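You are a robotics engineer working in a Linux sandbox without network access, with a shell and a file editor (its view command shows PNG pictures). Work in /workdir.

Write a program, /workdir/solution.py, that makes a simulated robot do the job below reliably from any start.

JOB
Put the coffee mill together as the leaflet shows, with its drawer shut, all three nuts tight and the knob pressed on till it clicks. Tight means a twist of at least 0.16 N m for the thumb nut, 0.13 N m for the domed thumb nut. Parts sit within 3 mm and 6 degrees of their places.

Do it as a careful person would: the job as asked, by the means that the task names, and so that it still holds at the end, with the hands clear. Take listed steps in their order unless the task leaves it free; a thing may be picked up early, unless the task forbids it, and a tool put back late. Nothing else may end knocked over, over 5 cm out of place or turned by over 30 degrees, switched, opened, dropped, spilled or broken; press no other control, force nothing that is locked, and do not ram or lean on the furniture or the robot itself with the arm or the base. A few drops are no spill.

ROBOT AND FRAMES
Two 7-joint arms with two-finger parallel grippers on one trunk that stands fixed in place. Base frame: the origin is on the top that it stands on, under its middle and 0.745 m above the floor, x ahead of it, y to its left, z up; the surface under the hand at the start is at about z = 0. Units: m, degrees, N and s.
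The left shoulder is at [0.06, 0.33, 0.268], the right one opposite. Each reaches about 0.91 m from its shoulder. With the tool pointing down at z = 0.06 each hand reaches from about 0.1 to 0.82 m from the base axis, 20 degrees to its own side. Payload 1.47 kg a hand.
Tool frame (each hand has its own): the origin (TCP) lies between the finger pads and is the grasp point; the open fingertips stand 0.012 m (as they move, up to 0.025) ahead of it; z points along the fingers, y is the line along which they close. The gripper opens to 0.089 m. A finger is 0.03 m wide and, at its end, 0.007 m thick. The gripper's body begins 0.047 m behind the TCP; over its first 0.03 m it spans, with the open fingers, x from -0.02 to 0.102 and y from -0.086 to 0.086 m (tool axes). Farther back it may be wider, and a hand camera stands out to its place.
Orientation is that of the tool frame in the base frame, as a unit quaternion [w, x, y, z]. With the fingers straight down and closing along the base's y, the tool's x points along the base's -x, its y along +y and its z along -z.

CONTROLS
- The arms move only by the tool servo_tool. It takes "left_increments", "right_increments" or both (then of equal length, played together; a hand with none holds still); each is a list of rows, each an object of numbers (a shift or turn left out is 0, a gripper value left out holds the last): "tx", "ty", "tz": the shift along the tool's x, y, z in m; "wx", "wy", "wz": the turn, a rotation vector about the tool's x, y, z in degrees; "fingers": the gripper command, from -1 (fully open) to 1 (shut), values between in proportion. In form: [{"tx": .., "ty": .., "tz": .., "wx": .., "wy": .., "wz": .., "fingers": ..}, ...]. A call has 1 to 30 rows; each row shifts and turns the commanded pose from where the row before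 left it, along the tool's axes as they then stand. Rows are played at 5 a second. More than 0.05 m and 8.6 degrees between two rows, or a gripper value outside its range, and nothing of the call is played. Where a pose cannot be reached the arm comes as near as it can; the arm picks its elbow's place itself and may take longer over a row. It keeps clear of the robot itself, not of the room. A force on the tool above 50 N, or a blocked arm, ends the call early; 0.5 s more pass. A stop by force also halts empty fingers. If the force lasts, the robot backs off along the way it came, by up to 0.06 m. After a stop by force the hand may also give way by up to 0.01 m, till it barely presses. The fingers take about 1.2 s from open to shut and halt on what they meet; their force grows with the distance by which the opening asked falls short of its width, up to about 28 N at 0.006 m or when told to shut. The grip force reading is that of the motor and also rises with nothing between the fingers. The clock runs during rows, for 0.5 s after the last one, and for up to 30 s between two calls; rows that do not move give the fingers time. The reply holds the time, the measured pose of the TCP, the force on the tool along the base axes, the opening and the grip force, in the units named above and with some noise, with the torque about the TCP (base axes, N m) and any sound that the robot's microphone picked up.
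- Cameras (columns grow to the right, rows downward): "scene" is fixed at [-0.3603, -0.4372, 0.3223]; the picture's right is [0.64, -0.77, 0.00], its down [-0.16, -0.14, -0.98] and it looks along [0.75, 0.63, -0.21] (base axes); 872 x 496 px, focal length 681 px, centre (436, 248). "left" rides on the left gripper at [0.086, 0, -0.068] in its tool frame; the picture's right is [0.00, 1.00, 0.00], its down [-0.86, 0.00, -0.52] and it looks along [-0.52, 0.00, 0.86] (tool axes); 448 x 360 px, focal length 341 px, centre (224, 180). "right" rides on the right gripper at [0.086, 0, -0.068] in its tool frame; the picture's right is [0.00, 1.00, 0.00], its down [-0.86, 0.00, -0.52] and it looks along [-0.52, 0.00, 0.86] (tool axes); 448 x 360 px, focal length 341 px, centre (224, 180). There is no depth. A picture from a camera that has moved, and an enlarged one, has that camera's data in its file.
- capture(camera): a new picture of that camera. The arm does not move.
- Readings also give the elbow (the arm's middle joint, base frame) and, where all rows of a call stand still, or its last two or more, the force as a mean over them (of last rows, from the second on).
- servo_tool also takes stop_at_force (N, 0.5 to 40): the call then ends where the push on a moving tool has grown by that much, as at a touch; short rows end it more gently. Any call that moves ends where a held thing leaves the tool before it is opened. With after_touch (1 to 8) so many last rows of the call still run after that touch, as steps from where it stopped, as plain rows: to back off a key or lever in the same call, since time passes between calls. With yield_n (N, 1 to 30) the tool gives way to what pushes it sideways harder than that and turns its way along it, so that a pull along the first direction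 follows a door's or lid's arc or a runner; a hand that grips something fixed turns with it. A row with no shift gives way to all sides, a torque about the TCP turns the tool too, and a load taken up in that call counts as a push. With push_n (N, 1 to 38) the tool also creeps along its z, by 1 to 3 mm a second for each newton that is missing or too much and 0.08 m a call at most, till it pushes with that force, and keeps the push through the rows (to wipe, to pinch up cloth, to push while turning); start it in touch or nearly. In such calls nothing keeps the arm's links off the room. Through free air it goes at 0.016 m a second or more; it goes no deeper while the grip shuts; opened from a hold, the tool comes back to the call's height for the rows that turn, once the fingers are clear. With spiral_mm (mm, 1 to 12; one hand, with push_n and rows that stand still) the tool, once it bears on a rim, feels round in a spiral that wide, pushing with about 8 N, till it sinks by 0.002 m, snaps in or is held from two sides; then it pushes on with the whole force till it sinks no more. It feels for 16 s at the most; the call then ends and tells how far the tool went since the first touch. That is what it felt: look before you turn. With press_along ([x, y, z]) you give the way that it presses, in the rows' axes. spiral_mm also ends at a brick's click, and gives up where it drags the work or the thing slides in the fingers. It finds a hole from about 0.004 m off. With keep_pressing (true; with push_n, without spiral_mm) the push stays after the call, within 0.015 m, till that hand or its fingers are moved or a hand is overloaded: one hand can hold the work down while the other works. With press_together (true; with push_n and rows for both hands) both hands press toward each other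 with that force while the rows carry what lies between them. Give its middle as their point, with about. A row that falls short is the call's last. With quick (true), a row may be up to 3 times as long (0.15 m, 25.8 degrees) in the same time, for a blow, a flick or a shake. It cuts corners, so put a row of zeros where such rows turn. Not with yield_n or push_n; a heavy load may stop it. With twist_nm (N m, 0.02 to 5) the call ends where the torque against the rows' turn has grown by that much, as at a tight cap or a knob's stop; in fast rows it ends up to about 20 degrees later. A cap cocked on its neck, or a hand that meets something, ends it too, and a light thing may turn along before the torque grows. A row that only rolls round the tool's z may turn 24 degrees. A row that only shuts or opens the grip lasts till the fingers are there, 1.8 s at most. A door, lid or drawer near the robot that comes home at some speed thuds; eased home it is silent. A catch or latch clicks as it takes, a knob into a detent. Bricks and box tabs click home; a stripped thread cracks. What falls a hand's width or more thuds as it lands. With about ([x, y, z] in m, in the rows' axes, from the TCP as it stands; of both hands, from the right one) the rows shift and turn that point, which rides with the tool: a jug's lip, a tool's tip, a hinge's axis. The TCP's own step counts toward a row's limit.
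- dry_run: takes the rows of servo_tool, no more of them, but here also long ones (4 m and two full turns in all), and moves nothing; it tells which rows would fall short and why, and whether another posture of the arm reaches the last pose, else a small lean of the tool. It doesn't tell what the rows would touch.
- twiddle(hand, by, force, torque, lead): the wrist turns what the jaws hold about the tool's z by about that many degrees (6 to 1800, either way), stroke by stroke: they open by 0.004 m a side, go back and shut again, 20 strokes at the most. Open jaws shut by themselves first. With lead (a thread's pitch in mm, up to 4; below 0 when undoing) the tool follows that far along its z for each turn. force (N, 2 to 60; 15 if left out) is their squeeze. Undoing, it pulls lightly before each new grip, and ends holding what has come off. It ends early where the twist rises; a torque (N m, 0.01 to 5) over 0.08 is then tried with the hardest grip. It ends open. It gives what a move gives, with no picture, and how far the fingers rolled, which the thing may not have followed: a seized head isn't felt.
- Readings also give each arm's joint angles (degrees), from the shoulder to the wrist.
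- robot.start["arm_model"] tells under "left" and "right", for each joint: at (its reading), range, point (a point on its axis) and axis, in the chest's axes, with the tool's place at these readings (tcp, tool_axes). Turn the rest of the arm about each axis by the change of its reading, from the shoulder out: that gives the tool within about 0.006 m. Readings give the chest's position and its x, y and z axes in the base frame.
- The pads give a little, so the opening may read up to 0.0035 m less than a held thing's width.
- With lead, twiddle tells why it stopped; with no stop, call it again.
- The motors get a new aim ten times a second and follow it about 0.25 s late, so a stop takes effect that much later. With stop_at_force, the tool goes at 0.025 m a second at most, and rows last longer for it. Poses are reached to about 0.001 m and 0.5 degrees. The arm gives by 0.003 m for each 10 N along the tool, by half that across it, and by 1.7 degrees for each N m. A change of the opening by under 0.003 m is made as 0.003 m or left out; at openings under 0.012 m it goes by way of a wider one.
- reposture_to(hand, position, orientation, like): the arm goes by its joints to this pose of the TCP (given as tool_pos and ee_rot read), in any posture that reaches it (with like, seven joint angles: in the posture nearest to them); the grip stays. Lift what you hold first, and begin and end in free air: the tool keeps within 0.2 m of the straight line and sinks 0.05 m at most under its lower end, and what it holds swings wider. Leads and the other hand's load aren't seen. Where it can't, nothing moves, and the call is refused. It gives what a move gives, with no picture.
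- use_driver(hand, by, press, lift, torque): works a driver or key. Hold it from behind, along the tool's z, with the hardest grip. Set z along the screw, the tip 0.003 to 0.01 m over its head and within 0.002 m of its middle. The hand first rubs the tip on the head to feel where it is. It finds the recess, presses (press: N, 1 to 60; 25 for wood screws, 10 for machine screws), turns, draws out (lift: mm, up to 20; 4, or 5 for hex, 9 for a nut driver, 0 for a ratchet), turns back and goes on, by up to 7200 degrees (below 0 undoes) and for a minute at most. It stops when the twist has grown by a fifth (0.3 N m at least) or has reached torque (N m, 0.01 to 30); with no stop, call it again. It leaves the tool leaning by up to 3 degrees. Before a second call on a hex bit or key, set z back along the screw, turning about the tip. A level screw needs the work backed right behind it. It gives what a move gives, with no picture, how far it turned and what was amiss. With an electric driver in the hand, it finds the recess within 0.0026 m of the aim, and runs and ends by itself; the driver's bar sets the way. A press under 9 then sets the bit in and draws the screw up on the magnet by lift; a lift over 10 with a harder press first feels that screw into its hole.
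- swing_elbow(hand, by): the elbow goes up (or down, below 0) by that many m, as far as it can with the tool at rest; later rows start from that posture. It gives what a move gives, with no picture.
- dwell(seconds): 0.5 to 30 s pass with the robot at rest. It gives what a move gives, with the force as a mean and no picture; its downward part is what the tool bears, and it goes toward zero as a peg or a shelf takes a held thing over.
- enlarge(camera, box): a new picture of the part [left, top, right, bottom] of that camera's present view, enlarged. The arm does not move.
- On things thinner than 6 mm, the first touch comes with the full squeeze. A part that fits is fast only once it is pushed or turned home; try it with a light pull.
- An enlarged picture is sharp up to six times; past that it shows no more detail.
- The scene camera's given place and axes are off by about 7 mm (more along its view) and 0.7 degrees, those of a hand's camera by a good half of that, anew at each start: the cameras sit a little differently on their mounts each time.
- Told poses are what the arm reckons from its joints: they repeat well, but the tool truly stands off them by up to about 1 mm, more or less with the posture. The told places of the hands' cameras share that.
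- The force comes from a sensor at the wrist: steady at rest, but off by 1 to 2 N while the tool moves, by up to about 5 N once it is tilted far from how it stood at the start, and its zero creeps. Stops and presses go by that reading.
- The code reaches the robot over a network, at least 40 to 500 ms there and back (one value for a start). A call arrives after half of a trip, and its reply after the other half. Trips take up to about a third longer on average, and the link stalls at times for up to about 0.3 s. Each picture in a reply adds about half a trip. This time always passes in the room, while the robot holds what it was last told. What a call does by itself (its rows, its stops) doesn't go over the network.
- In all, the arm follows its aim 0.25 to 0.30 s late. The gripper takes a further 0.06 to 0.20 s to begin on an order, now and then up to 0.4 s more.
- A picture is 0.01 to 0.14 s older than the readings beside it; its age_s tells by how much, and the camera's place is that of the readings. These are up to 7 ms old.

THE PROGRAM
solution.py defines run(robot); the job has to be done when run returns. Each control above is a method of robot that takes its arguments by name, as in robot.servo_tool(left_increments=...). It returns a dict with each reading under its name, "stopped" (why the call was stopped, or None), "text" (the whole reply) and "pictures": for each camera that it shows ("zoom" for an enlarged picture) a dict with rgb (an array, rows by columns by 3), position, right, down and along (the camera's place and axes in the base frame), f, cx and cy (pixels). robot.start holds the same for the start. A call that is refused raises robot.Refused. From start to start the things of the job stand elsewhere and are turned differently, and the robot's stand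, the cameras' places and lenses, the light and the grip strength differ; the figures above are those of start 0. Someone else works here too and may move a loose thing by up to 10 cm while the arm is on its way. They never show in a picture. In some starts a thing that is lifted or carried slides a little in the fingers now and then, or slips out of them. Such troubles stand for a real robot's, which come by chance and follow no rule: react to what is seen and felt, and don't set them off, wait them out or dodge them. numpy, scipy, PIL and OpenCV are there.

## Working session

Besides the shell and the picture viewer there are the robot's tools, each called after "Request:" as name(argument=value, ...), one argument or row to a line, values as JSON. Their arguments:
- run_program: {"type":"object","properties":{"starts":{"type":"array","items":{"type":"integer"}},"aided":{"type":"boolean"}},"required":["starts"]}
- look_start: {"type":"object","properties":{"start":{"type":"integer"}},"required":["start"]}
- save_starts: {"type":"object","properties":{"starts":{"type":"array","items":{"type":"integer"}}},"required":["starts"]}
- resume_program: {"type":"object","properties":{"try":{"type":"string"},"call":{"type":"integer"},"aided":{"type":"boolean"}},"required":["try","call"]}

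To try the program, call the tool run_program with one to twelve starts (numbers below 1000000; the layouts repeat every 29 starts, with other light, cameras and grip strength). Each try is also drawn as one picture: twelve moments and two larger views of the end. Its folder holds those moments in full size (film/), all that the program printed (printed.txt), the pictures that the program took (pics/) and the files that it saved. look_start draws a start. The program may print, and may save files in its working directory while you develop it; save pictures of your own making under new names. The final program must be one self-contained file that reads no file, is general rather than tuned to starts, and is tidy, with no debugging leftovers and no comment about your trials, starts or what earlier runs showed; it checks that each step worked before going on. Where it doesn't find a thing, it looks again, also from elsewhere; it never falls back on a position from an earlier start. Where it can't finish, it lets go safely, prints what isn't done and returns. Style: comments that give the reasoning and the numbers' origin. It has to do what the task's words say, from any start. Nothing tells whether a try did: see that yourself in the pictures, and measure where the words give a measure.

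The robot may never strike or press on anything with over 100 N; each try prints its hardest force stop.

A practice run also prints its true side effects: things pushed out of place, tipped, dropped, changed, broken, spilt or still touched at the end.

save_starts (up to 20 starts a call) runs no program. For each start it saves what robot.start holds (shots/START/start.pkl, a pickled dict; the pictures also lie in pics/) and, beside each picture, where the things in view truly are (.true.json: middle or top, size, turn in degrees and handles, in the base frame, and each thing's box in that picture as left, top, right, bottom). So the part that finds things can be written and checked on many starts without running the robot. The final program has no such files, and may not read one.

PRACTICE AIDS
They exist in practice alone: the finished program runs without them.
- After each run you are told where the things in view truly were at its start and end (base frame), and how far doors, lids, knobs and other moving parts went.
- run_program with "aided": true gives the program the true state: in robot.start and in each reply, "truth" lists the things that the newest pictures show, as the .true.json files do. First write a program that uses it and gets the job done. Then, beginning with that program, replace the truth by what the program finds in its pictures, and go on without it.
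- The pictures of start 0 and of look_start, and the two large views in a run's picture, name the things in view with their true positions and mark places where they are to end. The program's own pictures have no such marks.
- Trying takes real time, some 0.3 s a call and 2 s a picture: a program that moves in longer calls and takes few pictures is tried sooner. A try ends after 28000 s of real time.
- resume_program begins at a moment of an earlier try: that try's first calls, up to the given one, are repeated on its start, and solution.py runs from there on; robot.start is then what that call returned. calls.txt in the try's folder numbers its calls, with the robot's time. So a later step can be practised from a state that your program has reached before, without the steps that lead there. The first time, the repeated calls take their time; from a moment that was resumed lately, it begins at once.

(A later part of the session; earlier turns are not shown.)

Request:
run_program(
  starts=[36,45,46,49],
  aided=true,
)

```text
start 36: the program ran to its end; ended at 2420 s after 1326 calls; force stops 0; side effects: none; picture: runs/031_start36/film.png
truly, at the start (base frame, m): mill case middle [0.34, 0.09, 0.071], turned -90.0 degrees; grounds drawer middle [0.248, 0.364, 0.03], turned 59.0 degrees; burr spindle middle [0.493, 0.181, 0.056], turned 179.0 degrees; burr ring middle [0.366, 0.261, 0.024], turned -124.0 degrees; copper hopper middle [0.425, 0.365, 0.031], turned -90.0 degrees; bridge bar middle [0.38, -0.13, 0.022], turned -90.0 degrees; half lid middle [0.451, -0.068, 0.024], turned -90.0 degrees; half lid middle [0.533, -0.121, 0.014], turned 39.0 degrees; notched wheel middle [0.308, -0.045, 0.016], turned -90.0 degrees; mill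 crank middle [0.335, -0.127, 0.022], turned 78.0 degrees; thumb nut middle [0.399, -0.015, 0.017], turned -62.0 degrees; thumb nut middle [0.201, -0.135, 0.007], turned -46.0 degrees; crank knob middle [0.248, -0.275, 0.014], turned -143.0 degrees; domed thumb nut middle [0.498, -0.201, 0.01], turned 137.0 degrees; crank board middle [0.35, -0.13, 0.009], turned -90.0 degrees; yellow t-shirt middle [0.443, -0.378, 0.032], its own corners (two of the hem, then the upper outer ends) [[0.364, -0.383, 0.001], [0.436, -0.375, 0.001], [0.492, -0.477, 0.001], [0.388, -0.302, 0.001]], the middle of its top edge [0.527, -0.401, 0.005], 20% lying open
truly, at the end (base frame, m): mill case middle [0.34, 0.09, 0.071], turned -90.0 degrees; grounds drawer middle [0.318, 0.091, 0.032], turned -90.0 degrees; burr spindle middle [0.348, 0.09, 0.109], turned -10.0 degrees; burr ring middle [0.348, 0.09, 0.08], turned -56.0 degrees; copper hopper middle [0.348, 0.09, 0.101], turned 156.0 degrees; bridge bar middle [0.348, 0.091, 0.126], turned -89.0 degrees; half lid middle [0.319, 0.088, 0.129], turned 90.0 degrees; half lid middle [0.378, 0.091, 0.129], turned -89.0 degrees; notched wheel middle [0.348, 0.09, 0.136], turned 111.0 degrees; mill crank middle [0.348, 0.052, 0.154], turned -90.0 degrees; thumb nut middle [0.348, 0.145, 0.137], turned 31.0 degrees; thumb nut middle [0.348, 0.035, 0.137], turned 165.0 degrees; crank knob middle [0.348, 0.01, 0.172], turned 74.0 degrees; domed thumb nut middle [0.348, 0.09, 0.165], turned 124.0 degrees; yellow t-shirt middle [0.443, -0.378, 0.032], its own corners (two of the hem, then the upper outer ends) [[0.364, -0.383, 0.001], [0.436, -0.375, 0.001], [0.492, -0.477, 0.001], [0.388, -0.302, 0.001]], the middle of its top edge [0.527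, -0.401, 0.005], 20% lying open; red-checked towel middle [0.47, 0.536, 0.026], its own corners [[0.455, 0.516, 0.001], [0.572, 0.499, 0.007], [0.446, 0.493, 0.049], [0.338, 0.504, 0.009]], 16% lying open
, 165], -117.0)] 
#1229 twiddle the twist at the wrist rose to the torque asked for [ 0.9 -0.5 -5.9] -6 32.5 [ 0.9  0.9 -1. ] ['fingers rolled: 154.0', 'strokes: 5'] [('case', [340, 90, 71], -90.0), ('nut', [348, 145, 137], 31.0), ('nut', [348, 35, 137], 165.0), ('nut', [348, 90, 165], 124.0)] 
#1244 case 0.83 [ 0.5 -0.2  0.1] 0.1 [v155]
#1244 inspect domed nut [0.88, 0.88] [-0.2  0.   0.3] 0.0 [('case', [340, 90, 71], -90.0), ('nut', [348, 145, 137], 31.0), ('nut', [348, 35, 137], 165.0), ('nut', [348, 90, 165], 124.0)] [v156]
#1249 case 0.74 [-0.4  0.3 -0.3] 0.05 [v157]
#1249 crank 0.65 -90.08 0.47 [('case', [340, 90, 71], -90.0), ('crank', [348, 52, 154], -90.0), ('knob', [248, -275, 14], -143.0), ('board', [350, -130, 9], -90.0)] [v158]
=== saved s11 at call 1250  t=2291.6 cpu=174
real 3936 MB 438
#1250 to seat knob 5.5 tilt 45 
#1250 plan knob left 5.5 tilt 45 grip [-18.6   0.   25.9] 8 
#1262 before pick 0.69 [0.4 0.5 0.9] 90.0 [v159]
#1270 gripped False 26.7 26.8 [ 1.4 -1.1 -1.3] 
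#1271 in hand 0.82 [-0.1  0.1  0.3] [ 0.  -0.9  0.2] [v160]
#1275 in hand 0.77 [-0.6 -0.  -0.1] [-0.   4.   0.1] [v161]
#1284 watched 0.77 [0.5 0.3 1. ] [ 0.1 -0.4 -0.1] [v162]
#1285 in hand 0.78 [-0.7  0.2 -0.5] [-0.1  3.9  0.2] [v163]
#1285 case 0.76 [-0.2 -0.6 -0. ] -0.06 [v164]
#1285 base crank 0.79 [-0.   0.2 -0.5] 0.28 [ -0.    0.5 143.3] [v165]
#1295 in hand 0.79 [-0.3  0.   0.2] [0.  0.1 0. ] [v166]
#1296 fed True [ 0.6 -0.5  0.3] 
#1303 on knob [-0.2 -0.2  2.7] [('case', [340, 90, 71], -90.0), ('knob', [348, 10, 174], 75.0)] 
#1304 pressed 14.0 [1.6 1.4 2.5] [-0.1 -4.3 14.7] ['', ''] [('case', [340, 90, 71], -90.0), ('knob', [349, 11, 173], 75.0)] 
#1305 pressed 26.0 [3.6 1.2 1.5] [-0.9 -8.4 25.8] [' snap', ''] [('case', [340, 90, 71], -90.0), ('knob', [352, 11, 172], 76.0)] 
#1312 case 0.77 [0.2 0.6 0. ] -0.09 [v167]
#1312 crank 0.51 -91.05 0.3 [('case', [340, 90, 71], -90.0), ('crank', [348, 52, 154], -90.0), ('knob', [348, 10, 172], 74.0), ('board', [350, -130, 9], -90.0)] [v168]
#1319 case 0.91 [-0.5 -1.   1. ] 0.14 [v169]
#1319 inspect knob [0.77, 0.78] [-0.   0.   0.3] 0.0 [('case', [340, 90, 71], -90.0), ('knob', [348, 10, 172], 74.0)] [v170]
#1324 case 0.75 [ 0.6  1.  -0.8] -0.15 [v171]
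#1324 crank 0.5 -91.13 0.59 [('case', [340, 90, 71], -90.0), ('crank', [348, 52, 154], -90.0), ('knob', [348, 10, 172], 74.0), ('board', [350, -130, 9], -90.0)] [v172]
=== saved s12 at call 1325  t=2417.3 cpu=184
real 4136 MB 438
The mill is put together.
real 4138 cpu 184

start 45: the program ran to its end; ended at 2258 s after 1359 calls; force stops 0; side effects: none; picture: runs/031_start45/film.png
truly, at the start (base frame, m): mill case middle [0.325, -0.011, 0.071], turned -88.0 degrees; burr spindle middle [0.468, 0.148, 0.066], turned -144.0 degrees; burr ring middle [0.29, 0.145, 0.024], turned -90.0 degrees; copper hopper middle [0.457, 0.282, 0.031], turned -115.0 degrees; bridge bar middle [0.38, -0.23, 0.022], turned -90.0 degrees; half lid middle [0.493, -0.165, 0.022], turned 9.0 degrees; half lid middle [0.498, -0.289, 0.02], turned 97.0 degrees; notched wheel middle [0.392, -0.124, 0.016], turned -170.0 degrees; mill crank middle [0.308, -0.263, 0.022], turned -90.0 degrees; thumb nut middle [0.239, -0.172, 0.017], turned -15.0 degrees; thumb nut middle [0.349, -0.345, 0.017], turned -110.0 degrees; crank knob middle [0.226, -0.399, 0.014], turned 146.0 degrees; domed thumb nut middle [0.199, -0.203, 0.01], turned 98.0 degrees; mill leaflet middle [0.63, 0.11, 0.133], turned -90.0 degrees; hopper board middle [0.35, 0.21, 0.013], turned -90.0 degrees; yellow t-shirt middle [0.443, -0.478, 0.032], its own corners (two of the hem, then the upper outer ends) [[0.364, -0.483, 0.001], [0.436, -0.475, 0.001], [0.492, -0.577, 0.001], [0.388, -0.402, 0.001]], the middle of its top edge [0.527, -0.501, 0.005], 20% lying open
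truly, at the end (base frame, m): mill case middle [0.325, -0.011, 0.071], turned -88.0 degrees; grounds drawer middle [0.303, -0.012, 0.032], turned -88.0 degrees; burr spindle middle [0.333, -0.011, 0.109], turned -8.0 degrees; burr ring middle [0.332, -0.011, 0.08], turned -88.0 degrees; copper hopper middle [0.332, -0.011, 0.101], turned -103.0 degrees; bridge bar middle [0.332, -0.01, 0.126], turned -88.0 degrees; half lid middle [0.361, -0.009, 0.129], turned -87.0 degrees; half lid middle [0.303, -0.011, 0.129], turned 92.0 degrees; notched wheel middle [0.332, -0.01, 0.136], turned -140.0 degrees; mill crank middle [0.334, -0.049, 0.154], turned -88.0 degrees; thumb nut middle [0.335, -0.066, 0.137], turned -55.0 degrees; thumb nut middle [0.33, 0.044, 0.137], turned -149.0 degrees; crank knob middle [0.335, -0.091, 0.172], turned -90.0 degrees; domed thumb nut middle [0.332, -0.011, 0.165], turned -147.0 degrees; yellow t-shirt middle [0.443, -0.478, 0.032], its own corners (two of the hem, then the upper outer ends) [[0.364, -0.483, 0.001], [0.436, -0.475, 0.001], [0.492, -0.577, 0.001], [0.388, -0.402, 0.001]], the middle of its top edge [0.527, -0.501, 0.005], 20% lying open; red-checked towel middle [0.47, 0.436, 0.026], its own corners [[0.455, 0.416, 0.001], [0.572, 0.399, 0.007], [0.446, 0.393, 0.049], [0.338, 0.404, 0.009]], 16% lying open
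truly, parts that move: door lever turns from 0 (shut) to 40 (open) degrees: -0 at the start, -0 to -0 on the way, -0 at the end
rokes: 6'] [('case', [325, -11, 71], -88.0), ('nut', [335, -66, 137], -55.0), ('nut', [330, 44, 137], -149.0), ('nut', [332, -11, 165], -86.0)] 
#1256 twiddle the twist at the wrist rose to the torque asked for [ 0.4  0.  -5.6] -115 32.5 [ 1.2  0.4 -1. ] ['fingers rolled: 47.0', 'strokes: 2'] [('case', [325, -11, 71], -88.0), ('nut', [335, -66, 137], -55.0), ('nut', [330, 44, 137], -149.0), ('nut', [332, -11, 165], -147.0)] 
#1271 case 0.84 [-0.4 -0.5 -0.1] -0.1 [v138]
#1271 inspect domed nut [0.82, 0.82] [-0.1 -0.   0.6] 0.0 [('case', [325, -11, 71], -88.0), ('nut', [335, -66, 137], -55.0), ('nut', [330, 44, 137], -149.0), ('nut', [332, -11, 165], -147.0)] [v139]
#1276 case 0.83 [ 0.6  0.6 -0. ] 0.11 [v140]
#1276 crank 0.7 -91.15 1.27 [('case', [325, -11, 71], -88.0), ('crank', [333, -49, 154], -89.0), ('knob', [226, -399, 14], 146.0)] [v141]
=== saved s11 at call 1277  t=2154.1 cpu=228
real 3540 MB 439
#1277 to seat knob 3.4 tilt 61 
#1277 plan knob right 3.4 tilt 30 grip [18.8  0.  25.4] 14 
#1289 before pick 0.67 [ 0.2 -0.7  0.3] 90.0 [v142]
#1297 gripped False 26.9 26.8 [ 1.  -1.   1.4] 
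#1298 in hand 0.76 [-0.9 -0.1  0.1] [-0.4 -1.5 -0.7] [v143]
#1302 in hand 0.74 [-0.2  0.   0.1] [ 0.  -1.1  0. ] [v144]
#1314 case 0.74 [-0.1 -0.5  0.6] -0.03 [v145]
#1314 base crank 0.79 [0.1 0.2 0.1] 0.27 [ -0.1   0.1 144. ] [v146]
#1322 in hand 0.76 [-0.4  0.   0.2] [ 0.  -1.6  0.1] [v147]
#1327 in hand 0.72 [-0.1  0.  -0.1] [ 0. -1.  0.] [v148]
#1328 fed True [ 0.8 -0.   1.4] 
#1336 on knob [0.7 0.5 1.3] [('case', [325, -11, 71], -88.0), ('knob', [335, -91, 174], -88.0)] 
#1337 pressed 14.0 [2.9 1.2 0.7] [-1.1 -3.6 14.5] ['', ''] [('case', [325, -11, 71], -88.0), ('knob', [337, -90, 173], -88.0)] 
#1338 pressed 26.0 [ 4.2  1.1 -0.5] [-1.  -6.2 26. ] [' snap', ''] [('case', [325, -11, 71], -88.0), ('knob', [339, -90, 172], -88.0)] 
#1345 case 0.79 [-0.2  0.3  0. ] 0.06 [v149]
#1345 crank 0.6 -90.33 0.66 [('case', [325, -11, 71], -88.0), ('crank', [334, -49, 154], -88.0), ('knob', [335, -91, 172], -90.0)] [v150]
#1352 case 0.86 [ 0.   0.2 -0.3] 0.11 [v151]
#1352 inspect knob [0.73, 0.73] [-0.  -0.1  0.8] 0.0 [('case', [325, -11, 71], -88.0), ('knob', [335, -91, 172], -90.0)] [v152]
#1357 case 0.78 [ 0.1 -0.1  0.5] -0.2 [v153]
#1357 crank 0.6 -90.58 0.29 [('case', [325, -11, 71], -88.0), ('crank', [334, -49, 154], -88.0), ('knob', [335, -91, 172], -90.0)] [v154]
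=== saved s12 at call 1358  t=2255.2 cpu=234
real 3711 MB 439
The mill is put together.
real 3714 cpu 234

start 46: the program ran to its end; ended at 2425 s after 1276 calls; force stops 0; side effects: none; picture: runs/031_start46/film.png
truly, at the start (base frame, m): mill case middle [0.284, 0.087, 0.071], turned -85.0 degrees; grounds drawer middle [0.251, 0.401, 0.03], turned -49.0 degrees; burr spindle middle [0.48, 0.243, 0.066], turned 172.0 degrees; burr ring middle [0.373, 0.255, 0.024], turned -139.0 degrees; copper hopper middle [0.457, 0.4, 0.031], turned -85.0 degrees; bridge bar middle [0.38, -0.13, 0.022], turned -90.0 degrees; half lid middle [0.498, -0.012, 0.018], turned -87.0 degrees; half lid middle [0.524, -0.207, 0.015], turned -131.0 degrees; notched wheel middle [0.327, -0.075, 0.016], turned 57.0 degrees; mill crank middle [0.485, -0.116, 0.018], turned 178.0 degrees; thumb nut middle [0.245, -0.04, 0.017], turned -90.0 degrees; thumb nut middle [0.314, -0.153, 0.017], turned -88.0 degrees; crank knob middle [0.31, -0.264, 0.016], turned -39.0 degrees; domed thumb nut middle [0.243, -0.125, 0.02], turned -45.0 degrees; crank board middle [0.35, -0.13, 0.009], turned -90.0 degrees; yellow t-shirt middle [0.443, -0.378, 0.032], its own corners (two of the hem, then the upper outer ends) [[0.364, -0.383, 0.001], [0.436, -0.375, 0.001], [0.492, -0.477, 0.001], [0.388, -0.302, 0.001]], the middle of its top edge [0.527, -0.401, 0.005], 20% lying open
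truly, at the end (base frame, m): mill case middle [0.284, 0.087, 0.071], turned -85.0 degrees; grounds drawer middle [0.263, 0.084, 0.032], turned -85.0 degrees; burr spindle middle [0.292, 0.088, 0.109], turned -6.0 degrees; burr ring middle [0.292, 0.088, 0.08], turned 123.0 degrees; copper hopper middle [0.292, 0.089, 0.101], turned 150.0 degrees; bridge bar middle [0.292, 0.088, 0.126], turned -85.0 degrees; half lid middle [0.262, 0.087, 0.129], turned 96.0 degrees; half lid middle [0.321, 0.091, 0.129], turned -84.0 degrees; notched wheel middle [0.292, 0.087, 0.136], turned 112.0 degrees; mill crank middle [0.295, 0.049, 0.154], turned -85.0 degrees; thumb nut middle [0.297, 0.033, 0.138], turned 47.0 degrees; thumb nut middle [0.287, 0.143, 0.137], turned -123.0 degrees; crank knob middle [0.299, 0.007, 0.172], turned -47.0 degrees; domed thumb nut middle [0.292, 0.087, 0.165], turned -137.0 degrees; yellow t-shirt middle [0.443, -0.378, 0.032], its own corners (two of the hem, then the upper outer ends) [[0.364, -0.383, 0.001], [0.436, -0.375, 0.001], [0.492, -0.477, 0.001], [0.388, -0.302, 0.001]], the middle of its top edge [0.527, -0.401, 0.005], 20% lying open; red-checked towel middle [0.47, 0.536, 0.026], its own corners [[0.455, 0.516, 0.001], [0.572, 0.499, 0.007], [0.446, 0.493, 0.049], [0.338, 0.504, 0.009]], 16% lying open
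9 -0.3  0.7] ['fingers rolled: 720.0', 'strokes: 6'] [('case', [284, 87, 71], -85.0), ('nut', [297, 33, 138], 47.0), ('nut', [287, 143, 137], -123.0), ('nut', [292, 88, 165], -18.0)] 
#1176 twiddle the twist at the wrist rose to the torque asked for [ 0.3 -0.9 -3.6] -50 33.6 [ 1.  -0.2  0.7] ['fingers rolled: 152.0', 'strokes: 4'] [('case', [284, 87, 71], -85.0), ('nut', [297, 33, 138], 47.0), ('nut', [287, 143, 137], -123.0), ('nut', [292, 88, 165], -138.0)] 
#1191 case 0.81 [-0.1 -0.3  0.2] -0.03 [v131]
#1191 inspect domed nut [0.88, 0.87] [ 0.1 -0.   0.7] 0.1 [('case', [284, 87, 71], -85.0), ('nut', [297, 33, 138], 47.0), ('nut', [287, 143, 137], -123.0), ('nut', [292, 88, 165], -138.0)] [v132]
#1196 case 0.71 [ 0.2  0.3 -0.2] 0.14 [v133]
#1196 crank 0.72 -90.57 1.07 [('case', [284, 87, 71], -85.0), ('crank', [295, 50, 154], -86.0), ('knob', [310, -264, 16], -39.0), ('board', [350, -130, 9], -90.0)] [v134]
=== saved s11 at call 1197  t=2290.1 cpu=143
real 3660 MB 421
#1197 to seat knob 6.0 tilt 59 
#1197 plan knob right 6.0 tilt 47 grip [-22.1   0.   22.7] 14 
#1210 before pick 0.85 [ 0.3 -0.3  0.6] 105.2 [v135]
#1215 gripped False 26.8 26.8 [-0.3  2.  -1.4] 
#1216 in hand 0.89 [ 0.4 -0.1 -0.4] [-0.2 -0.6  0.4] [v136]
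#1220 in hand 0.88 [ 0.   0.  -0.1] [ 0.  -0.  -0.1] [v137]
#1232 case 0.72 [ 0.2 -0.7 -0.1] 0.39 [v138]
#1232 base crank 0.71 [-0.5  0.3 -0.3] 0.68 [ -1.1   0.4 143.5] [v139]
#1240 in hand 0.87 [ 0.   0.  -0.1] [ 0.  -0.1 -0.1] [v140]
#1245 in hand 0.87 [ 0.   0.  -0.1] [ 0.  -0.  -0.1] [v141]
#1246 fed True [-0.   0.4  0.3] 
#1254 on knob [0.7 0.  1.8] [('case', [284, 87, 71], -85.0), ('knob', [298, 7, 173], -47.0)] 
#1255 pressed 14.0 [2.2 0.6 0.2] [-1.  -3.6 14.7] [' snap', ''] [('case', [284, 87, 71], -85.0), ('knob', [300, 7, 172], -47.0)] 
#1262 case 0.65 [-0.3  0.8  0. ] -0.48 [v142]
#1262 crank 0.56 -90.99 0.85 [('case', [284, 87, 71], -85.0), ('crank', [295, 49, 154], -85.0), ('knob', [299, 7, 172], -47.0), ('board', [350, -130, 9], -90.0)] [v143]
#1269 case 0.92 [-0.4 -0.7  0.3] 0.38 [v144]
#1269 inspect knob [0.75, 0.75] [-0.  -1.6 -0.2] 0.1 [('case', [284, 87, 71], -85.0), ('knob', [299, 7, 172], -47.0)] [v145]
#1274 case 0.68 [ 0.4  0.4 -0.2] -0.34 [v146]
#1274 crank 0.55 -91.06 1.12 [('case', [284, 87, 71], -85.0), ('crank', [295, 49, 154], -85.0), ('knob', [299, 7, 172], -47.0), ('board', [350, -130, 9], -90.0)] [v147]
=== saved s12 at call 1275  t=2421.2 cpu=150
real 3902 MB 421
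The mill is put together.
real 3906 cpu 150

start 49: the program ran to its end; ended at 2778 s after 1540 calls; force stops 0; side effects: none; picture: runs/031_start49/film.png
truly, at the start (base frame, m): mill case middle [0.331, 0.083, 0.071], turned -89.0 degrees; grounds drawer middle [0.227, 0.405, 0.03], turned 94.0 degrees; burr spindle middle [0.493, 0.215, 0.056], turned 167.0 degrees; burr ring middle [0.358, 0.231, 0.024], turned 60.0 degrees; copper hopper middle [0.425, 0.365, 0.031], turned -90.0 degrees; bridge bar middle [0.38, -0.13, 0.022], turned -90.0 degrees; half lid middle [0.474, -0.003, 0.022], turned 88.0 degrees; half lid middle [0.496, -0.22, 0.021], turned 40.0 degrees; notched wheel middle [0.314, -0.061, 0.016], turned 49.0 degrees; mill crank middle [0.307, -0.236, 0.019], turned 82.0 degrees; thumb nut middle [0.245, -0.04, 0.017], turned -90.0 degrees; thumb nut middle [0.202, -0.12, 0.007], turned 124.0 degrees; crank knob middle [0.258, -0.27, 0.014], turned -97.0 degrees; domed thumb nut middle [0.508, -0.094, 0.01], turned 66.0 degrees; crank board middle [0.35, -0.13, 0.009], turned -90.0 degrees; yellow t-shirt middle [0.443, -0.378, 0.032], its own corners (two of the hem, then the upper outer ends) [[0.364, -0.383, 0.001], [0.436, -0.375, 0.001], [0.492, -0.477, 0.001], [0.388, -0.302, 0.001]], the middle of its top edge [0.527, -0.401, 0.005], 20% lying open
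truly, at the end (base frame, m): mill case middle [0.331, 0.083, 0.071], turned -89.0 degrees; grounds drawer middle [0.309, 0.083, 0.032], turned -89.0 degrees; copper hopper middle [0.338, 0.083, 0.101], turned 97.0 degrees; bridge bar middle [0.338, 0.084, 0.126], turned -89.0 degrees; half lid middle [0.309, 0.082, 0.129], turned 90.0 degrees; half lid middle [0.368, 0.082, 0.129], turned -90.0 degrees; notched wheel middle [0.339, 0.083, 0.136], turned 105.0 degrees; mill crank middle [0.341, 0.045, 0.154], turned -87.0 degrees; thumb nut middle [0.34, 0.029, 0.137], turned -49.0 degrees; thumb nut middle [0.338, 0.139, 0.137], turned 83.0 degrees; crank knob middle [0.343, 0.003, 0.172], turned -112.0 degrees; domed thumb nut middle [0.339, 0.083, 0.165], turned -74.0 degrees; yellow t-shirt middle [0.443, -0.378, 0.032], its own corners (two of the hem, then the upper outer ends) [[0.364, -0.383, 0.001], [0.436, -0.375, 0.001], [0.492, -0.477, 0.001], [0.388, -0.302, 0.001]], the middle of its top edge [0.527, -0.401, 0.005], 20% lying open; red-checked towel middle [0.47, 0.536, 0.026], its own corners [[0.455, 0.516, 0.001], [0.572, 0.499, 0.007], [0.446, 0.493, 0.049], [0.338, 0.504, 0.009]], 16% lying open; hopper board middle [0.35, 0.31, 0.013], turned -90.0 degrees
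e 0.71 [ 0.2 -0.2  0.3] -0.0 [v144]
#1393 crank 0.74 -90.3 1.17 [('case', [331, 83, 71], -89.0), ('crank', [339, 45, 154], -89.0), ('knob', [294, 276, 28], 29.0)] [v145]
=== saved s11 at call 1394  t=2542.4 cpu=196
real 4095 MB 431
#1394 to seat knob 0.3 tilt 14 
#1394 plan knob right 0.3 tilt 15 grip [ 3.6  0.  34.8] 14 
#1407 before pick 0.71 [0.7 0.6 1.5] 0.0 [v146]
#1415 gripped False 26.9 26.8 [-0.9  0.2 -0.1] 
#1416 in hand 0.74 [-0.5 -0.   0.1] [-0.1  1.  -0.1] [v147]
Trying again, as the knob slipped out of the fingers.
#1432 candidate knob [448. 504.] (0, 180) 0.0 
#1439 candidate knob [180. 136.] (0, 180) 0.87 
#1439 to seat knob 4.0 tilt 76 
#1439 plan knob right 4.0 tilt 15 grip [-17.7   0.   26.2] 14 
#1453 before pick 0.87 [0.5 0.7 0. ] 90.0 [v148]
#1461 gripped False 26.9 26.8 [-0.8 -0.1  0.2] 
#1462 in hand 0.88 [ 0.5  0.  -0.6] [ 0.2 -1.1 -0.3] [v149]
#1468 in hand 0.9 [-0.  -0.   0.1] [-0.   0.6  0.2] [v150]
#1480 case 0.0 [0. 0. 0.] 0.0 [v151]
#1489 watched 0.66 [-0.8  1.3 -0.2] [ 0.1  0.9 -0.5] [v152]
#1490 in hand 0.88 [ 1.  -1.2  0.1] [-0.1 -1.   0.1] [v153]
#1490 case 0.78 [-0.4  0.4 -0. ] 0.27 [v154]
#1490 base crank 0.68 [0.5 0.  0.1] 0.18 [ -0.1   0.5 143.2] [v155]
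#1501 in hand 0.89 [ 0.1 -0.1 -0.2] [-0.  -0.1  0. ] [v156]
#1502 fed True [ 0.9 -0.   8.6] 
#1504 in hand 0.86 [-0.2 -0.1  0.1] [-0.  -0.6  0.1] [v157]
#1509 felt round [1.2 0.  0. ] 0.0 [ 0.7 -0.1  1. ] [-0.8  0.2  1.2] 
#1517 on knob [ 0.2 -0.1  1.4] [('case', [331, 83, 71], -89.0), ('knob', [343, 3, 173], -110.0)] 
#1518 pressed 14.0 [1.7 1.1 0.7] [-1.4 -2.7 14.2] ['', ''] [('case', [331, 83, 71], -89.0), ('knob', [344, 4, 173], -110.0)] 
#1519 pressed 26.0 [ 4.3  0.5 -0.4] [-1.6 -7.7 25.6] [' snap', ''] [('case', [331, 83, 71], -89.0), ('knob', [347, 3, 172], -109.0)] 
#1526 case 0.65 [-0.4 -0.2 -0.2] -0.41 [v158]
#1526 crank 0.55 -88.47 1.52 [('case', [331, 83, 71], -89.0), ('crank', [341, 45, 154], -87.0), ('knob', [343, 3, 172], -112.0), ('board', [350, -130, 9], -90.0)] [v159]
#1533 case 0.92 [ 0.6  0.8 -0.6] 0.37 [v160]
#1533 inspect knob [0.77, 0.77] [ 0.  -0.8  1.1] 0.0 [('case', [331, 83, 71], -89.0), ('knob', [343, 3, 172], -112.0)] [v161]
#1538 case 0.62 [-1.  -0.6 -0.4] -0.27 [v162]
#1538 crank 0.52 -87.74 0.41 [('case', [331, 83, 71], -89.0), ('crank', [341, 45, 154], -87.0), ('knob', [343, 3, 172], -112.0), ('board', [350, -130, 9], -90.0)] [v163]
=== saved s12 at call 1539  t=2774.0 cpu=214
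real 4423 MB 431
The mill is put together.
real 4426 cpu 214
```

```bash
cd /workdir; for s in 36 45 46 49; do echo "== $s"; grep -n -E "Trying|felt round|centring|setting down|making room|nudge|refused|home|ABORT|watched" runs/031_start$s/printed.txt | cut -c1-170 | head -50; done
```

```text
== 36
1:#43 refused [[ -24.   -38.3   -0.6  133.5   -0.2   84.3 -134.3]
3:#44 refused [[ -24.   -38.3   -0.6  133.5   -0.2   84.3 -134.3]
5:#45 refused [[ -24.   -38.3   -0.6  133.5   -0.2   84.3 -134.3]
31:#199 watched 0.56 [ 3.5 -1.5  4.7] [ 0.4 -1.7 -0.9] [v4]
48:#268 watched 0.75 [-1.9  0.1  2.1] [-0.   0.1  0. ] [v13]
55:#286 felt round [1.2 0.  0. ] 0.0 [-0.4 -0.2  9.4] [-0.3 -0.1 -1.5] 
57:#293 felt round [-1.2  0.   0. ] 0.0 [ 0.3 -0.2 -0.2] [ 0.9 -0.2  0.1] 
68:#347 watched 0.91 [-0.6  1.   0.5] [-0.2  0.1  0.1] [v25]
75:Trying again, as the burr ring doesn't go on.
77:#373 watched 0.85 [ 3.2 -1.1  3.2] [-0.2  1.8  0.1] [v31]
93:#431 watched 0.73 [0.6 1.  1.6] [0.  0.2 0. ] [v41]
100:#457 centring hopper 0.84 0.71 [ 0.7 -0.7 80.3] [ 0.7 -0.7 80.3] [v47]
102:#476 centring hopper 0.84 -0.14 [-0.1 -0.3 80.4] [-0.1 -0.3 80.4] [v49]
113:#523 watched 0.71 [-0.1 -0.2  0.6] [-4.2 -0.5  0.7] [v55]
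120:#551 centring bridge bar 0.82 0.25 [  0.2   0.3 121.8] [-0.  -0.2 79.9] [v61]
131:#603 watched 0.86 [-0.2  0.3  3.1] [-0.1 -0.1  0. ] [v67]
151:#689 watched 0.87 [ 0.1 -0.2  0.9] [-0.1 -0.  -0. ] [v78]
178:#819 watched 0.63 [ 0.4  0.2 -1.4] [-0.4  7.8  0.9] [v94]
186:Trying again, as the half lid doesn't go on.
188:#849 watched 0.68 [-1.8  1.   1.7] [  0.3 -17.3  -1. ] [v101]
195:#864 home [ 0.3 -0.7  0.2] 0.35 [-0.1 -1.1  3.9] 
203:Trying again, as the half lid isn't where it was.
210:Trying again, as the half lid slipped out of the fingers.
218:#974 watched 0.65 [-0.3 -0.2 -0.5] [-0.2 -3.8  1.1] [v115]
225:#989 home [0.1 0.1 0.3] 0.37 [-0.1 -1.5  3.2] 
236:#1039 watched 0.75 [ 0.1  0.7 -1.6] [-0.2  0.  -0. ] [v126]
253:#1104 watched 0.71 [-1.  -0.3  2.7] [-0.6  2.1  0.5] [v137]
269:#1166 watched 0.74 [0.3 0.6 0.3] [-0.1 -0.1 -0. ] [v147]
295:#1284 watched 0.77 [0.5 0.3 1. ] [ 0.1 -0.4 -0.1] [v162]
== 45
1:#43 refused [[ -23.7  -37.9   -0.4  133.3   -0.4   84.5 -134.2]
3:#44 refused [[ -23.7  -37.9   -0.4  133.3   -0.4   84.5 -134.2]
5:#45 refused [[ -23.7  -37.9   -0.4  133.3   -0.4   84.5 -134.2]
57:Trying again, as the right arm didn't get there (None).
63:Trying again, as the burr ring slipped out of the fingers.
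97:#484 centring hopper 0.86 -0.46 [-0.5 -0.2 79.8] [-0.5 -0.2 79.8] [v41]
99:#503 centring hopper 0.86 -0.43 [-0.4 -0.1 80.1] [-0.4 -0.1 80.1] [v43]
110:#556 watched 0.81 [ 0.3 -0.4  2.5] [ 2.   0.2 -0. ] [v49]
117:#584 centring bridge bar 0.78 0.03 [ -0.5   1.1 122.1] [-0.5  0.2 80.3] [v55]
174:Trying again, as the half lid slipped out of the fingers.
180:Trying again, as the half lid isn't where it was.
194:#943 home [0.6 0.8 0.4] 0.15 [ 0.6 -1.4  2.8] 
211:#1008 home [-0.6  0.5 -1.2] 0.37 [-1.6 -0.8  0.5] 
250:#1172 refused [[ -23.6  -37.6   -0.7  133.    -0.6   84.7 -134.4]
252:Trying again, as the left hand has no free way.
== 46
1:#43 refused [[ -23.5  -37.7   -1.   133.1   -0.4   84.6 -134.5]
3:#44 refused [[ -23.5  -37.7   -1.   133.1   -0.4   84.6 -134.5]
5:#45 refused [[ -23.5  -37.7   -1.   133.1   -0.4   84.6 -134.5]
33:#210 watched 0.69 [ 1.8 -0.2  0.2] [-0.1 -0.1 -0.3] [v5]
86:#430 centring hopper 0.77 -0.51 [-0.5 -0.1 80.2] [-0.5 -0.1 80.2] [v37]
88:#449 centring hopper 0.88 -0.44 [-0.4  0.9 80.2] [-0.4  0.9 80.2] [v39]
105:#527 centring bridge bar 0.77 -0.26 [ -0.4  -0.7 122.1] [-0.2  1.  80.1] [v50]
122:#600 felt round [1.2 0.  0. ] 0.0 [-1.   0.1  3.5] [-0.2  0.1 -0.2] 
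123:#601 home [-1.  -0.1 -0.3] 0.41 [-3.9  1.3  0.6] 
170:#823 home [ 0.6 -0.6  0.6] 0.5 [-1.2 -0.6  2.4] 
187:#889 home [-0.3  0.4  0.2] 0.34 [-1.4 -0.4  4.4] 
212:Trying again, as the crank isn't where it was.
== 49
1:#43 refused [[ -23.9  -37.9   -0.6  133.4   -0.1   84.5 -134.2]
3:#44 refused [[ -23.9  -37.9   -0.6  133.4   -0.1   84.5 -134.2]
5:#45 refused [[ -23.9  -37.9   -0.6  133.4   -0.1   84.5 -134.2]
61:#319 watched 0.83 [2.3 0.9 6. ] [ 0.  -1.9  0. ] [v20]
83:#407 centring hopper 0.89 -0.08 [-0.1 -0.6 79.9] [-0.1 -0.6 79.9] [v35]
100:#485 centring bridge bar 0.75 0.82 [  0.6   0.4 121.9] [-0.2 -0.6 80.1] [v46]
102:#506 centring bridge bar 0.77 -0.06 [ -0.4  -0.  122.1] [-0.3 -0.6 80.3] [v48]
131:Trying again, as the thumb nut slipped out of the fingers.
171:#831 home [ 0.2 -0.1  0.1] 0.18 [-1.3 -0.2  2.5] 
188:#896 home [ 0.2 -0.2 -0.1] 0.13 [0.  0.6 2.2] 
210:#1000 making room knob [296. 276.  10.] 
218:#1046 nudge crank [ 19.4 -72.4   0. ] 0.0 0.0 
222:#1079 nudge crank [ -0. -75.   0.] 0.0 0.0 
226:#1113 nudge crank [ 19.4 -72.4   0. ] 0.0 0.0 
230:#1147 nudge crank [ 19.4 -72.4   0. ] 0.0 0.0 
234:#1178 nudge crank [ 19.4 -72.4   0. ] 0.0 0.0 
283:Trying again, as the knob slipped out of the fingers.
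293:#1489 watched 0.66 [-0.8  1.3 -0.2] [ 0.1  0.9 -0.5] [v152]
300:#1509 felt round [1.2 0.  0. ] 0.0 [ 0.7 -0.1  1. ] [-0.8  0.2  1.2] 
```

View /workdir/runs/031_start49/film.png

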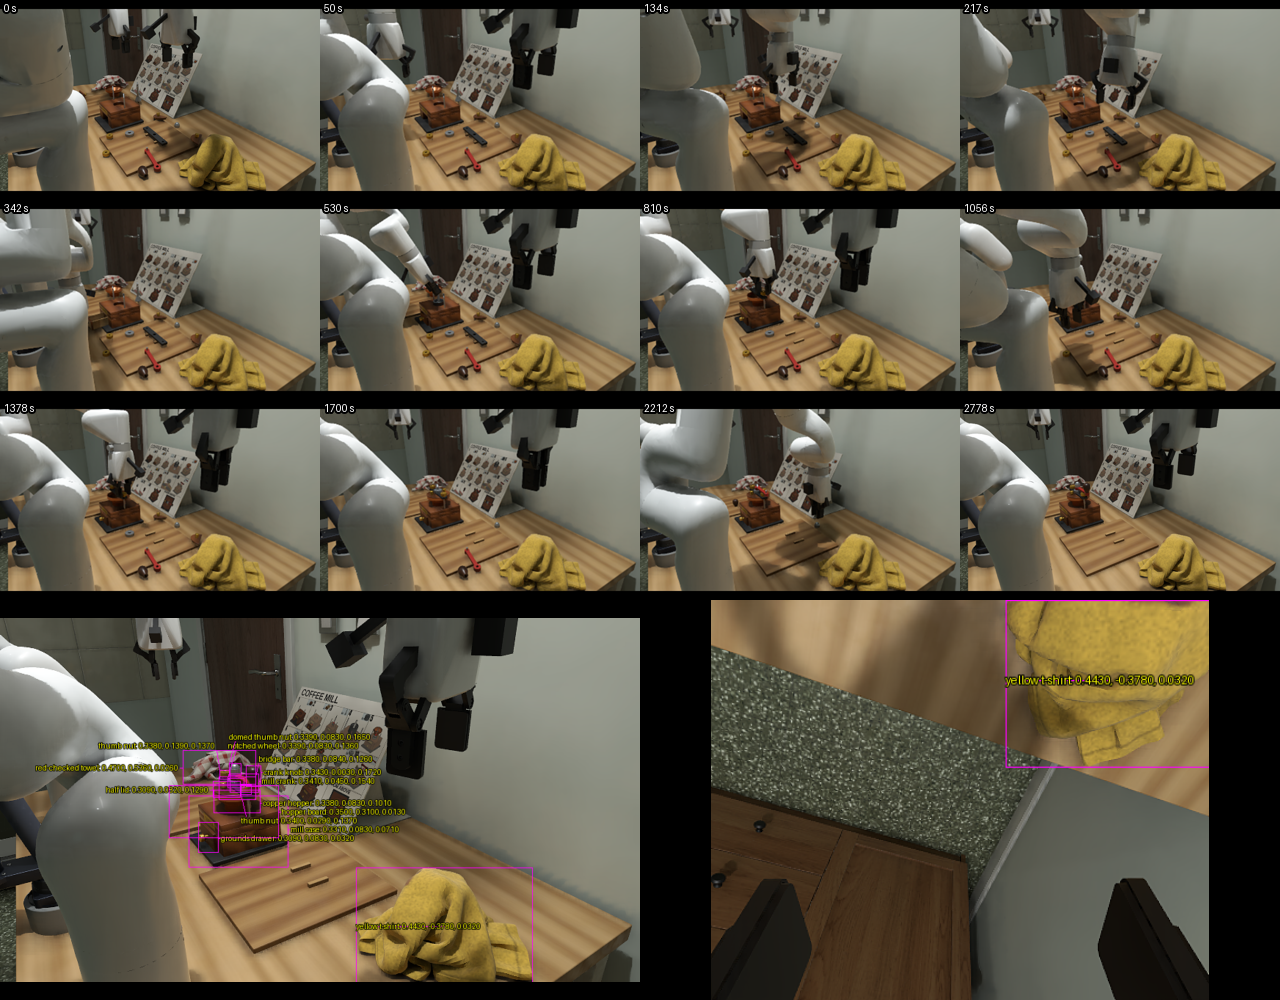

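```bash
cd /workdir; sed -n 205,250p runs/031_start49/printed.txt | cut -c1-200; echo; sed -n 106,158p runs/031_start46/printed.txt | cut -c1-260
```

```text
#973 inspect notched wheel [0.85, 0.85] [-0.2  0.7 -0.6] 0.0 [('case', [331, 83, 71], -89.0), ('wheel', [339, 84, 136], 105.0)] [v106]
=== saved s9 at call 974  t=1659.2 cpu=129
real 2314 MB 431
#979 square [-0.6  0.3 -0.3] [(42, 0.72), (41, 0.72), (45, 0.72), (46, 0.72), (46, 0.72), (56, 0.62), (2, 0.5), (18, 0.51), (41, 0.72)] [v107]
#1000 square [-0.   0.5 -0.2] [(2, 0.62), (2, 0.62), (2, 0.62), (18, 0.56), (58, 0.52), (59, 0.52), (60, 0.52), (86, 0.61), (2, 0.62)] [v108]
#1000 making room knob [296. 276.  10.] 
#1000 plan knob left 3.9 tilt 60 grip [-17.8   0.   32.3] 14 
#1012 before pick 0.75 [-0.3  0.2  1.9] 90.0 [v109]
#1018 gripped False 26.9 26.8 [-0.6 -0.9  0. ] 
#1019 in hand 0.77 [ 0.2  0.2 -0.1] [ 0.5  1.3 -0.3] [v110]
#1035 fed True [-0.  -0.1  2.3] 
#1041 set down knob 0.56 [-1.6  0.  -1.4] 0 [v111]
#1046 square [-0.3 -0.5 -0.2] [(88, 0.66), (89, 0.66), (90, 0.65), (28, 0.47), (49, 0.48), (80, 0.62), (82, 0.64), (82, 0.64), (86, 0.66)] [v112]
#1046 nudge crank [ 19.4 -72.4   0. ] 0.0 0.0 
#1061 set down crank 0.16 [-7.8  5.2 -3.6] 2 [v113]
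#1073 candidate crank [ 312. -240.] (0, 0) 0.69 
#1079 square [ 0.2 -0.1  0.5] [(88, 0.61), (2, 0.63), (2, 0.63), (18, 0.55), (54, 0.5), (56, 0.51), (59, 0.51), (88, 0.61), (88, 0.61)] [v114]
#1079 nudge crank [ -0. -75.   0.] 0.0 0.0 
#1094 set down crank 0.15 [15.9 18.4 -4.5] 3 [v115]
#1107 candidate crank [ 312. -244.] (0, 0) 0.69 
#1113 square [-0.   0.3  0.3] [(0, 0.55), (2, 0.55), (2, 0.55), (18, 0.5), (57, 0.47), (58, 0.48), (60, 0.48), (88, 0.55), (89, 0.56)] [v116]
#1113 nudge crank [ 19.4 -72.4   0. ] 0.0 0.0 
#1128 set down crank 0.12 [-8.9 16.8 -5. ] 18 [v117]
#1141 candidate crank [ 316. -252.] (0, 0) 0.69 
#1147 square [-0.2  0.2 -1. ] [(2, 0.64), (2, 0.64), (3, 0.64), (18, 0.58), (54, 0.51), (60, 0.52), (60, 0.52), (88, 0.63), (0, 0.64)] [v118]
#1147 nudge crank [ 19.4 -72.4   0. ] 0.0 0.0 
#1162 set down crank 0.19 [-16.2  12.9  -4.5] 6 [v119]
#1172 candidate crank [ 324. -256.] (0, 0) 0.7 
#1178 square [0.2 0.1 0.3] [(2, 0.57), (2, 0.57), (11, 0.54), (18, 0.54), (56, 0.48), (59, 0.49), (61, 0.49), (86, 0.56), (2, 0.58)] [v120]
#1178 nudge crank [ 19.4 -72.4   0. ] 0.0 0.0 
#1193 set down crank 0.18 [-16.4  14.6  -3.6] 6 [v121]
#1203 candidate crank [ 328. -264.] (0, 0) 0.72 
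#1209 square [ 0.2 -0.4  0.3] [(2, 0.63), (3, 0.63), (3, 0.63), (18, 0.57), (56, 0.52), (59, 0.52), (61, 0.52), (87, 0.62), (87, 0.62)] [v122]
#1209 to seat crank 2.9 tilt 30 
#1209 plan crank right 2.9 tilt 23 grip [29.5 -0.  28.3] 14 
#1222 before pick 0.69 [0.  0.5 0.6] 6.6 [v123]
#1230 gripped False 11.9 11.6 [-1.   0.3 -0.2] 
#1231 in hand 0.72 [-0.1  0.1  0.4] [ 0.1 -0.3 -0.4] [v124]
#1235 in hand 0.76 [-0.2 -0.   0.2] [-0.  -0.2 -0.2] [v125]
#1247 case 0.87 [ 0.1  0.5 -0.7] 0.22 [v126]
#1247 base spindle 0.6 [ 0.1 -0.5 -0.3] -0.0 [-0.3  0.4 52.3] [v127]
#1255 in hand 0.76 [-0. -0.  0.] [-0.  -0.2 -0.3] [v128]
#1260 in hand 0.78 [-0.1 -0.   0. ] [-0.  -0.2 -0.3] [v129]
#1261 fed True [0.2 0.2 1.2] 
#1273 case 0.9 [ 0.2  0.2 -0.5] -0.08 [v130]
#1273 inspect crank [0.71, 0.71] [-0.  -0.4 -0.4] 2.4 [('case', [331, 83, 71], -89.0), ('crank', [339, 45, 153], -89.0), ('knob', [294, 276, 28], 29.0), ('board', [350, -130, 9], -90.0)] [v131]

#539 case 0.82 [-0.1 -0.   0.1] 0.1 [v51]
#539 inspect bridge bar [0.79, 0.79] [-0.  -0.9 -0.5] 1.8 [('case', [284, 87, 71], -85.0), ('bar', [292, 87, 126], -85.0)] [v52]
=== saved s4 at call 540  t=839.3 cpu=88
real 970 MB 402
#540 to seat thumb nut 0.9 tilt 0 
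#540 plan thumb nut left 0.9 tilt 0 grip [-0.   0.  28.9] 14 
#554 before pick 0.87 [-0.9 -0.1  0.1] 0.0 [v53]
#562 gripped False 23.6 23.2 [0.1 0.3 0.3] 
#563 in hand 0.95 [-0.   0.  -0.2] [-0.1  0.7  0.1] [v54]
#567 in hand 0.94 [-0.6 -0.1  0.5] [-0.  -0.3  0. ] [v55]
#579 case 0.78 [-0.2 -0.5 -0.2] -0.43 [v56]
#579 base case 0.82 [ 0.1 -0.1  0. ] 0.0 [ 0.1 -0.1  0. ] [v57]
#587 in hand 0.94 [-0.1 -0.   0.2] [-0.   0.1  0. ] [v58]
#592 in hand 0.93 [-0.  -0.1  0.1] [-0.   0.2  0. ] [v59]
#593 fed True [ 0.1 -0.1  4.2] 
#595 in hand 0.94 [-0.1 -0.1  0.1] [-0.   0.1  0. ] [v60]
#600 felt round [1.2 0.  0. ] 0.0 [-1.   0.1  3.5] [-0.2  0.1 -0.2] 
#601 home [-1.  -0.1 -0.3] 0.41 [-3.9  1.3  0.6] 
#613 before turning 0.86 [ 0.8 -0.3  5.2] 0.0 [v61]
#620 twiddle None [-0.4 -0.5 -2.6] -56 36.0 [-0.4  0.8 -0.7] ['fingers rolled: 720.0', 'strokes: 5'] [('case', [284, 87, 71], -85.0), ('nut', [297, 33, 141], -177.0), ('nut', [314, -153, 17], -88.0), ('nut', [243, -125, 20], -45.0)] 
#625 twiddle None [-0.2 -0.6 -4.8] -57 36.0 [ 0.   0.8 -0.3] ['fingers rolled: 720.0', 'strokes: 6'] [('case', [284, 87, 71], -85.0), ('nut', [297, 33, 139], -177.0), ('nut', [314, -153, 17], -88.0), ('nut', [243, -125, 20], -45.0)] 
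#630 twiddle None [-0.1 -0.5 -5.7] -109 35.5 [-0.5  1.  -0.4] ['fingers rolled: 232.0', 'strokes: 3'] [('case', [284, 87, 71], -85.0), ('nut', [297, 33, 138], -49.0), ('nut', [314, -153, 17], -88.0), ('nut', [243, -125, 20], -45.0)] 
#641 case 0.77 [ 0.5 -0.  -0.1] 0.39 [v62]
#641 inspect thumb nut [0.88, 0.88] [ 0.1 -0.2  1.8] 0.0 [('case', [284, 87, 71], -85.0), ('nut', [297, 33, 138], -49.0), ('nut', [314, -153, 17], -88.0), ('nut', [243, -125, 20], -45.0)] [v63]
=== saved s5 at call 642  t=1112.4 cpu=92
real 1448 MB 402
#642 to seat thumb nut 0.9 tilt 0 
#642 plan thumb nut right 0.9 tilt 0 grip [-0.   0.  28.9] 14 
#654 before pick 0.9 [0.1 0.1 0. ] 0.0 [v64]
#662 gripped False 23.6 23.2 [-0.4  1.2 -0.3] 
#663 in hand 0.94 [-0.1 -0.2  0.1] [ 0.1  1.  -0. ] [v65]
#667 in hand 0.94 [-0.5  0.   0.5] [-0.  -0.4 -0. ] [v66]
#679 case 0.78 [0.3 0.3 0.5] 0.08 [v67]
#679 base case 0.79 [-0.   0.1  0.1] -0.0 [-0.   0.1  0.1] [v68]
#687 in hand 0.93 [-0.2  0.   0.2] [-0.  -0.1  0. ] [v69]
#692 in hand 0.93 [-0.2 -0.   0.2] [-0.  -0.1  0. ] [v70]
#693 fed True [ 0.1  0.  -0.4] 
#704 before turning 0.86 [ 0.3 -0.2  5.7] 0.0 [v71]
#709 twiddle None [-0.2 -0.7 -2.8] -4 35.5 [-0.7  0.5 -0.8] ['fingers rolled: 720.0', 'strokes: 6'] [('case', [284, 87, 71], -85.0), ('nut', [297, 33, 138], -49.0), ('nut', [287, 143, 141], 15.0), ('nut', [243, -125, 20], -45.0)] 
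#714 twiddle None [-0.  -0.  -5.8] -4 35.2 [-0.4  0.5 -0.6] ['fingers rolled: 720.0', 'strokes: 6'] [('case', [284, 87, 71], -85.0), ('nut', [297, 33, 138], -49.0), ('nut', [287, 143, 139], 16.0), ('nut', [243, -125, 20], -45.0)] 
#716 twiddle None [ 0.2  0.2 -7.9] -4 35.2 [-0.3  0.2 -0.6] ['fingers rolled: 720.0', 'strokes: 6'] [('case', [284, 87, 71], -85.0), ('nut', [297, 33, 138], -49.0), ('nut', [287, 143, 137], 16.0), ('nut', [243, -125, 20], -45.0)] 
#721 twiddle the twist at the wrist rose to the torque asked for [-0.6  0.1 -9.4] -85 35.2 [-0.4  0.3 -0.6] ['fingers rolled: 105.0', 'strokes: 3'] [('case', [284, 87, 71], -85.0), ('nut', [297, 33, 138], -46.0), ('nut', [287, 143, 137], -124.0), ('nut', [243,
#732 case 0.8 [ 0.2 -0.3 -0.2] 0.03 [v72]
#732 inspect thumb nut [0.87, 0.87] [-0.  -0.1 -0.1] 0.0 [('case', [284, 87, 71], -85.0), ('nut', [297, 33, 138], -46.0), ('nut', [287, 143, 137], -124.0), ('nut', [243, -125, 20], -45.0)] [v73]
#744 before turning 0.89 [-0.9  0.3  0.8] 0.0 [v74]
#751 twiddle the twist at the wrist rose to the torque asked for [ 0.6  0.2 -1.1] -89 35.5 [-0.1  0.3 -0.7] ['fingers rolled: 239.0', 'strokes: 3'] [('case', [284, 87, 71], -85.0), ('nut', [297, 33, 138], 44.0), ('nut', [287, 143, 137], -123.0), ('nut', [243, 
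#762 case 0.75 [-0.4 -0.2 -0.3] -0.06 [v75]
#762 inspect thumb nut [0.9, 0.9] [-0.3  0.3  0.4] 0.0 [('case', [284, 87, 71], -85.0), ('nut', [297, 33, 138], 44.0), ('nut', [287, 143, 137], -123.0), ('nut', [243, -125, 20], -45.0)] [v76]
#772 case 0.76 [ 0.1 -0.1  0.2] 0.01 [v77]
#772 inspect thumb nut [0.86, 0.85] [-0.   0.2 -0.2] 0.0 [('case', [284, 87, 71], -85.0), ('nut', [297, 33, 138], 44.0), ('nut', [287, 143, 137], -123.0), ('nut', [243, -125, 20], -45.0)] [v78]
=== saved s6 at call 773  t=1470.7 cpu=98
real 2085 MB 402
#773 to seat half lid 0.7 tilt 0 
```

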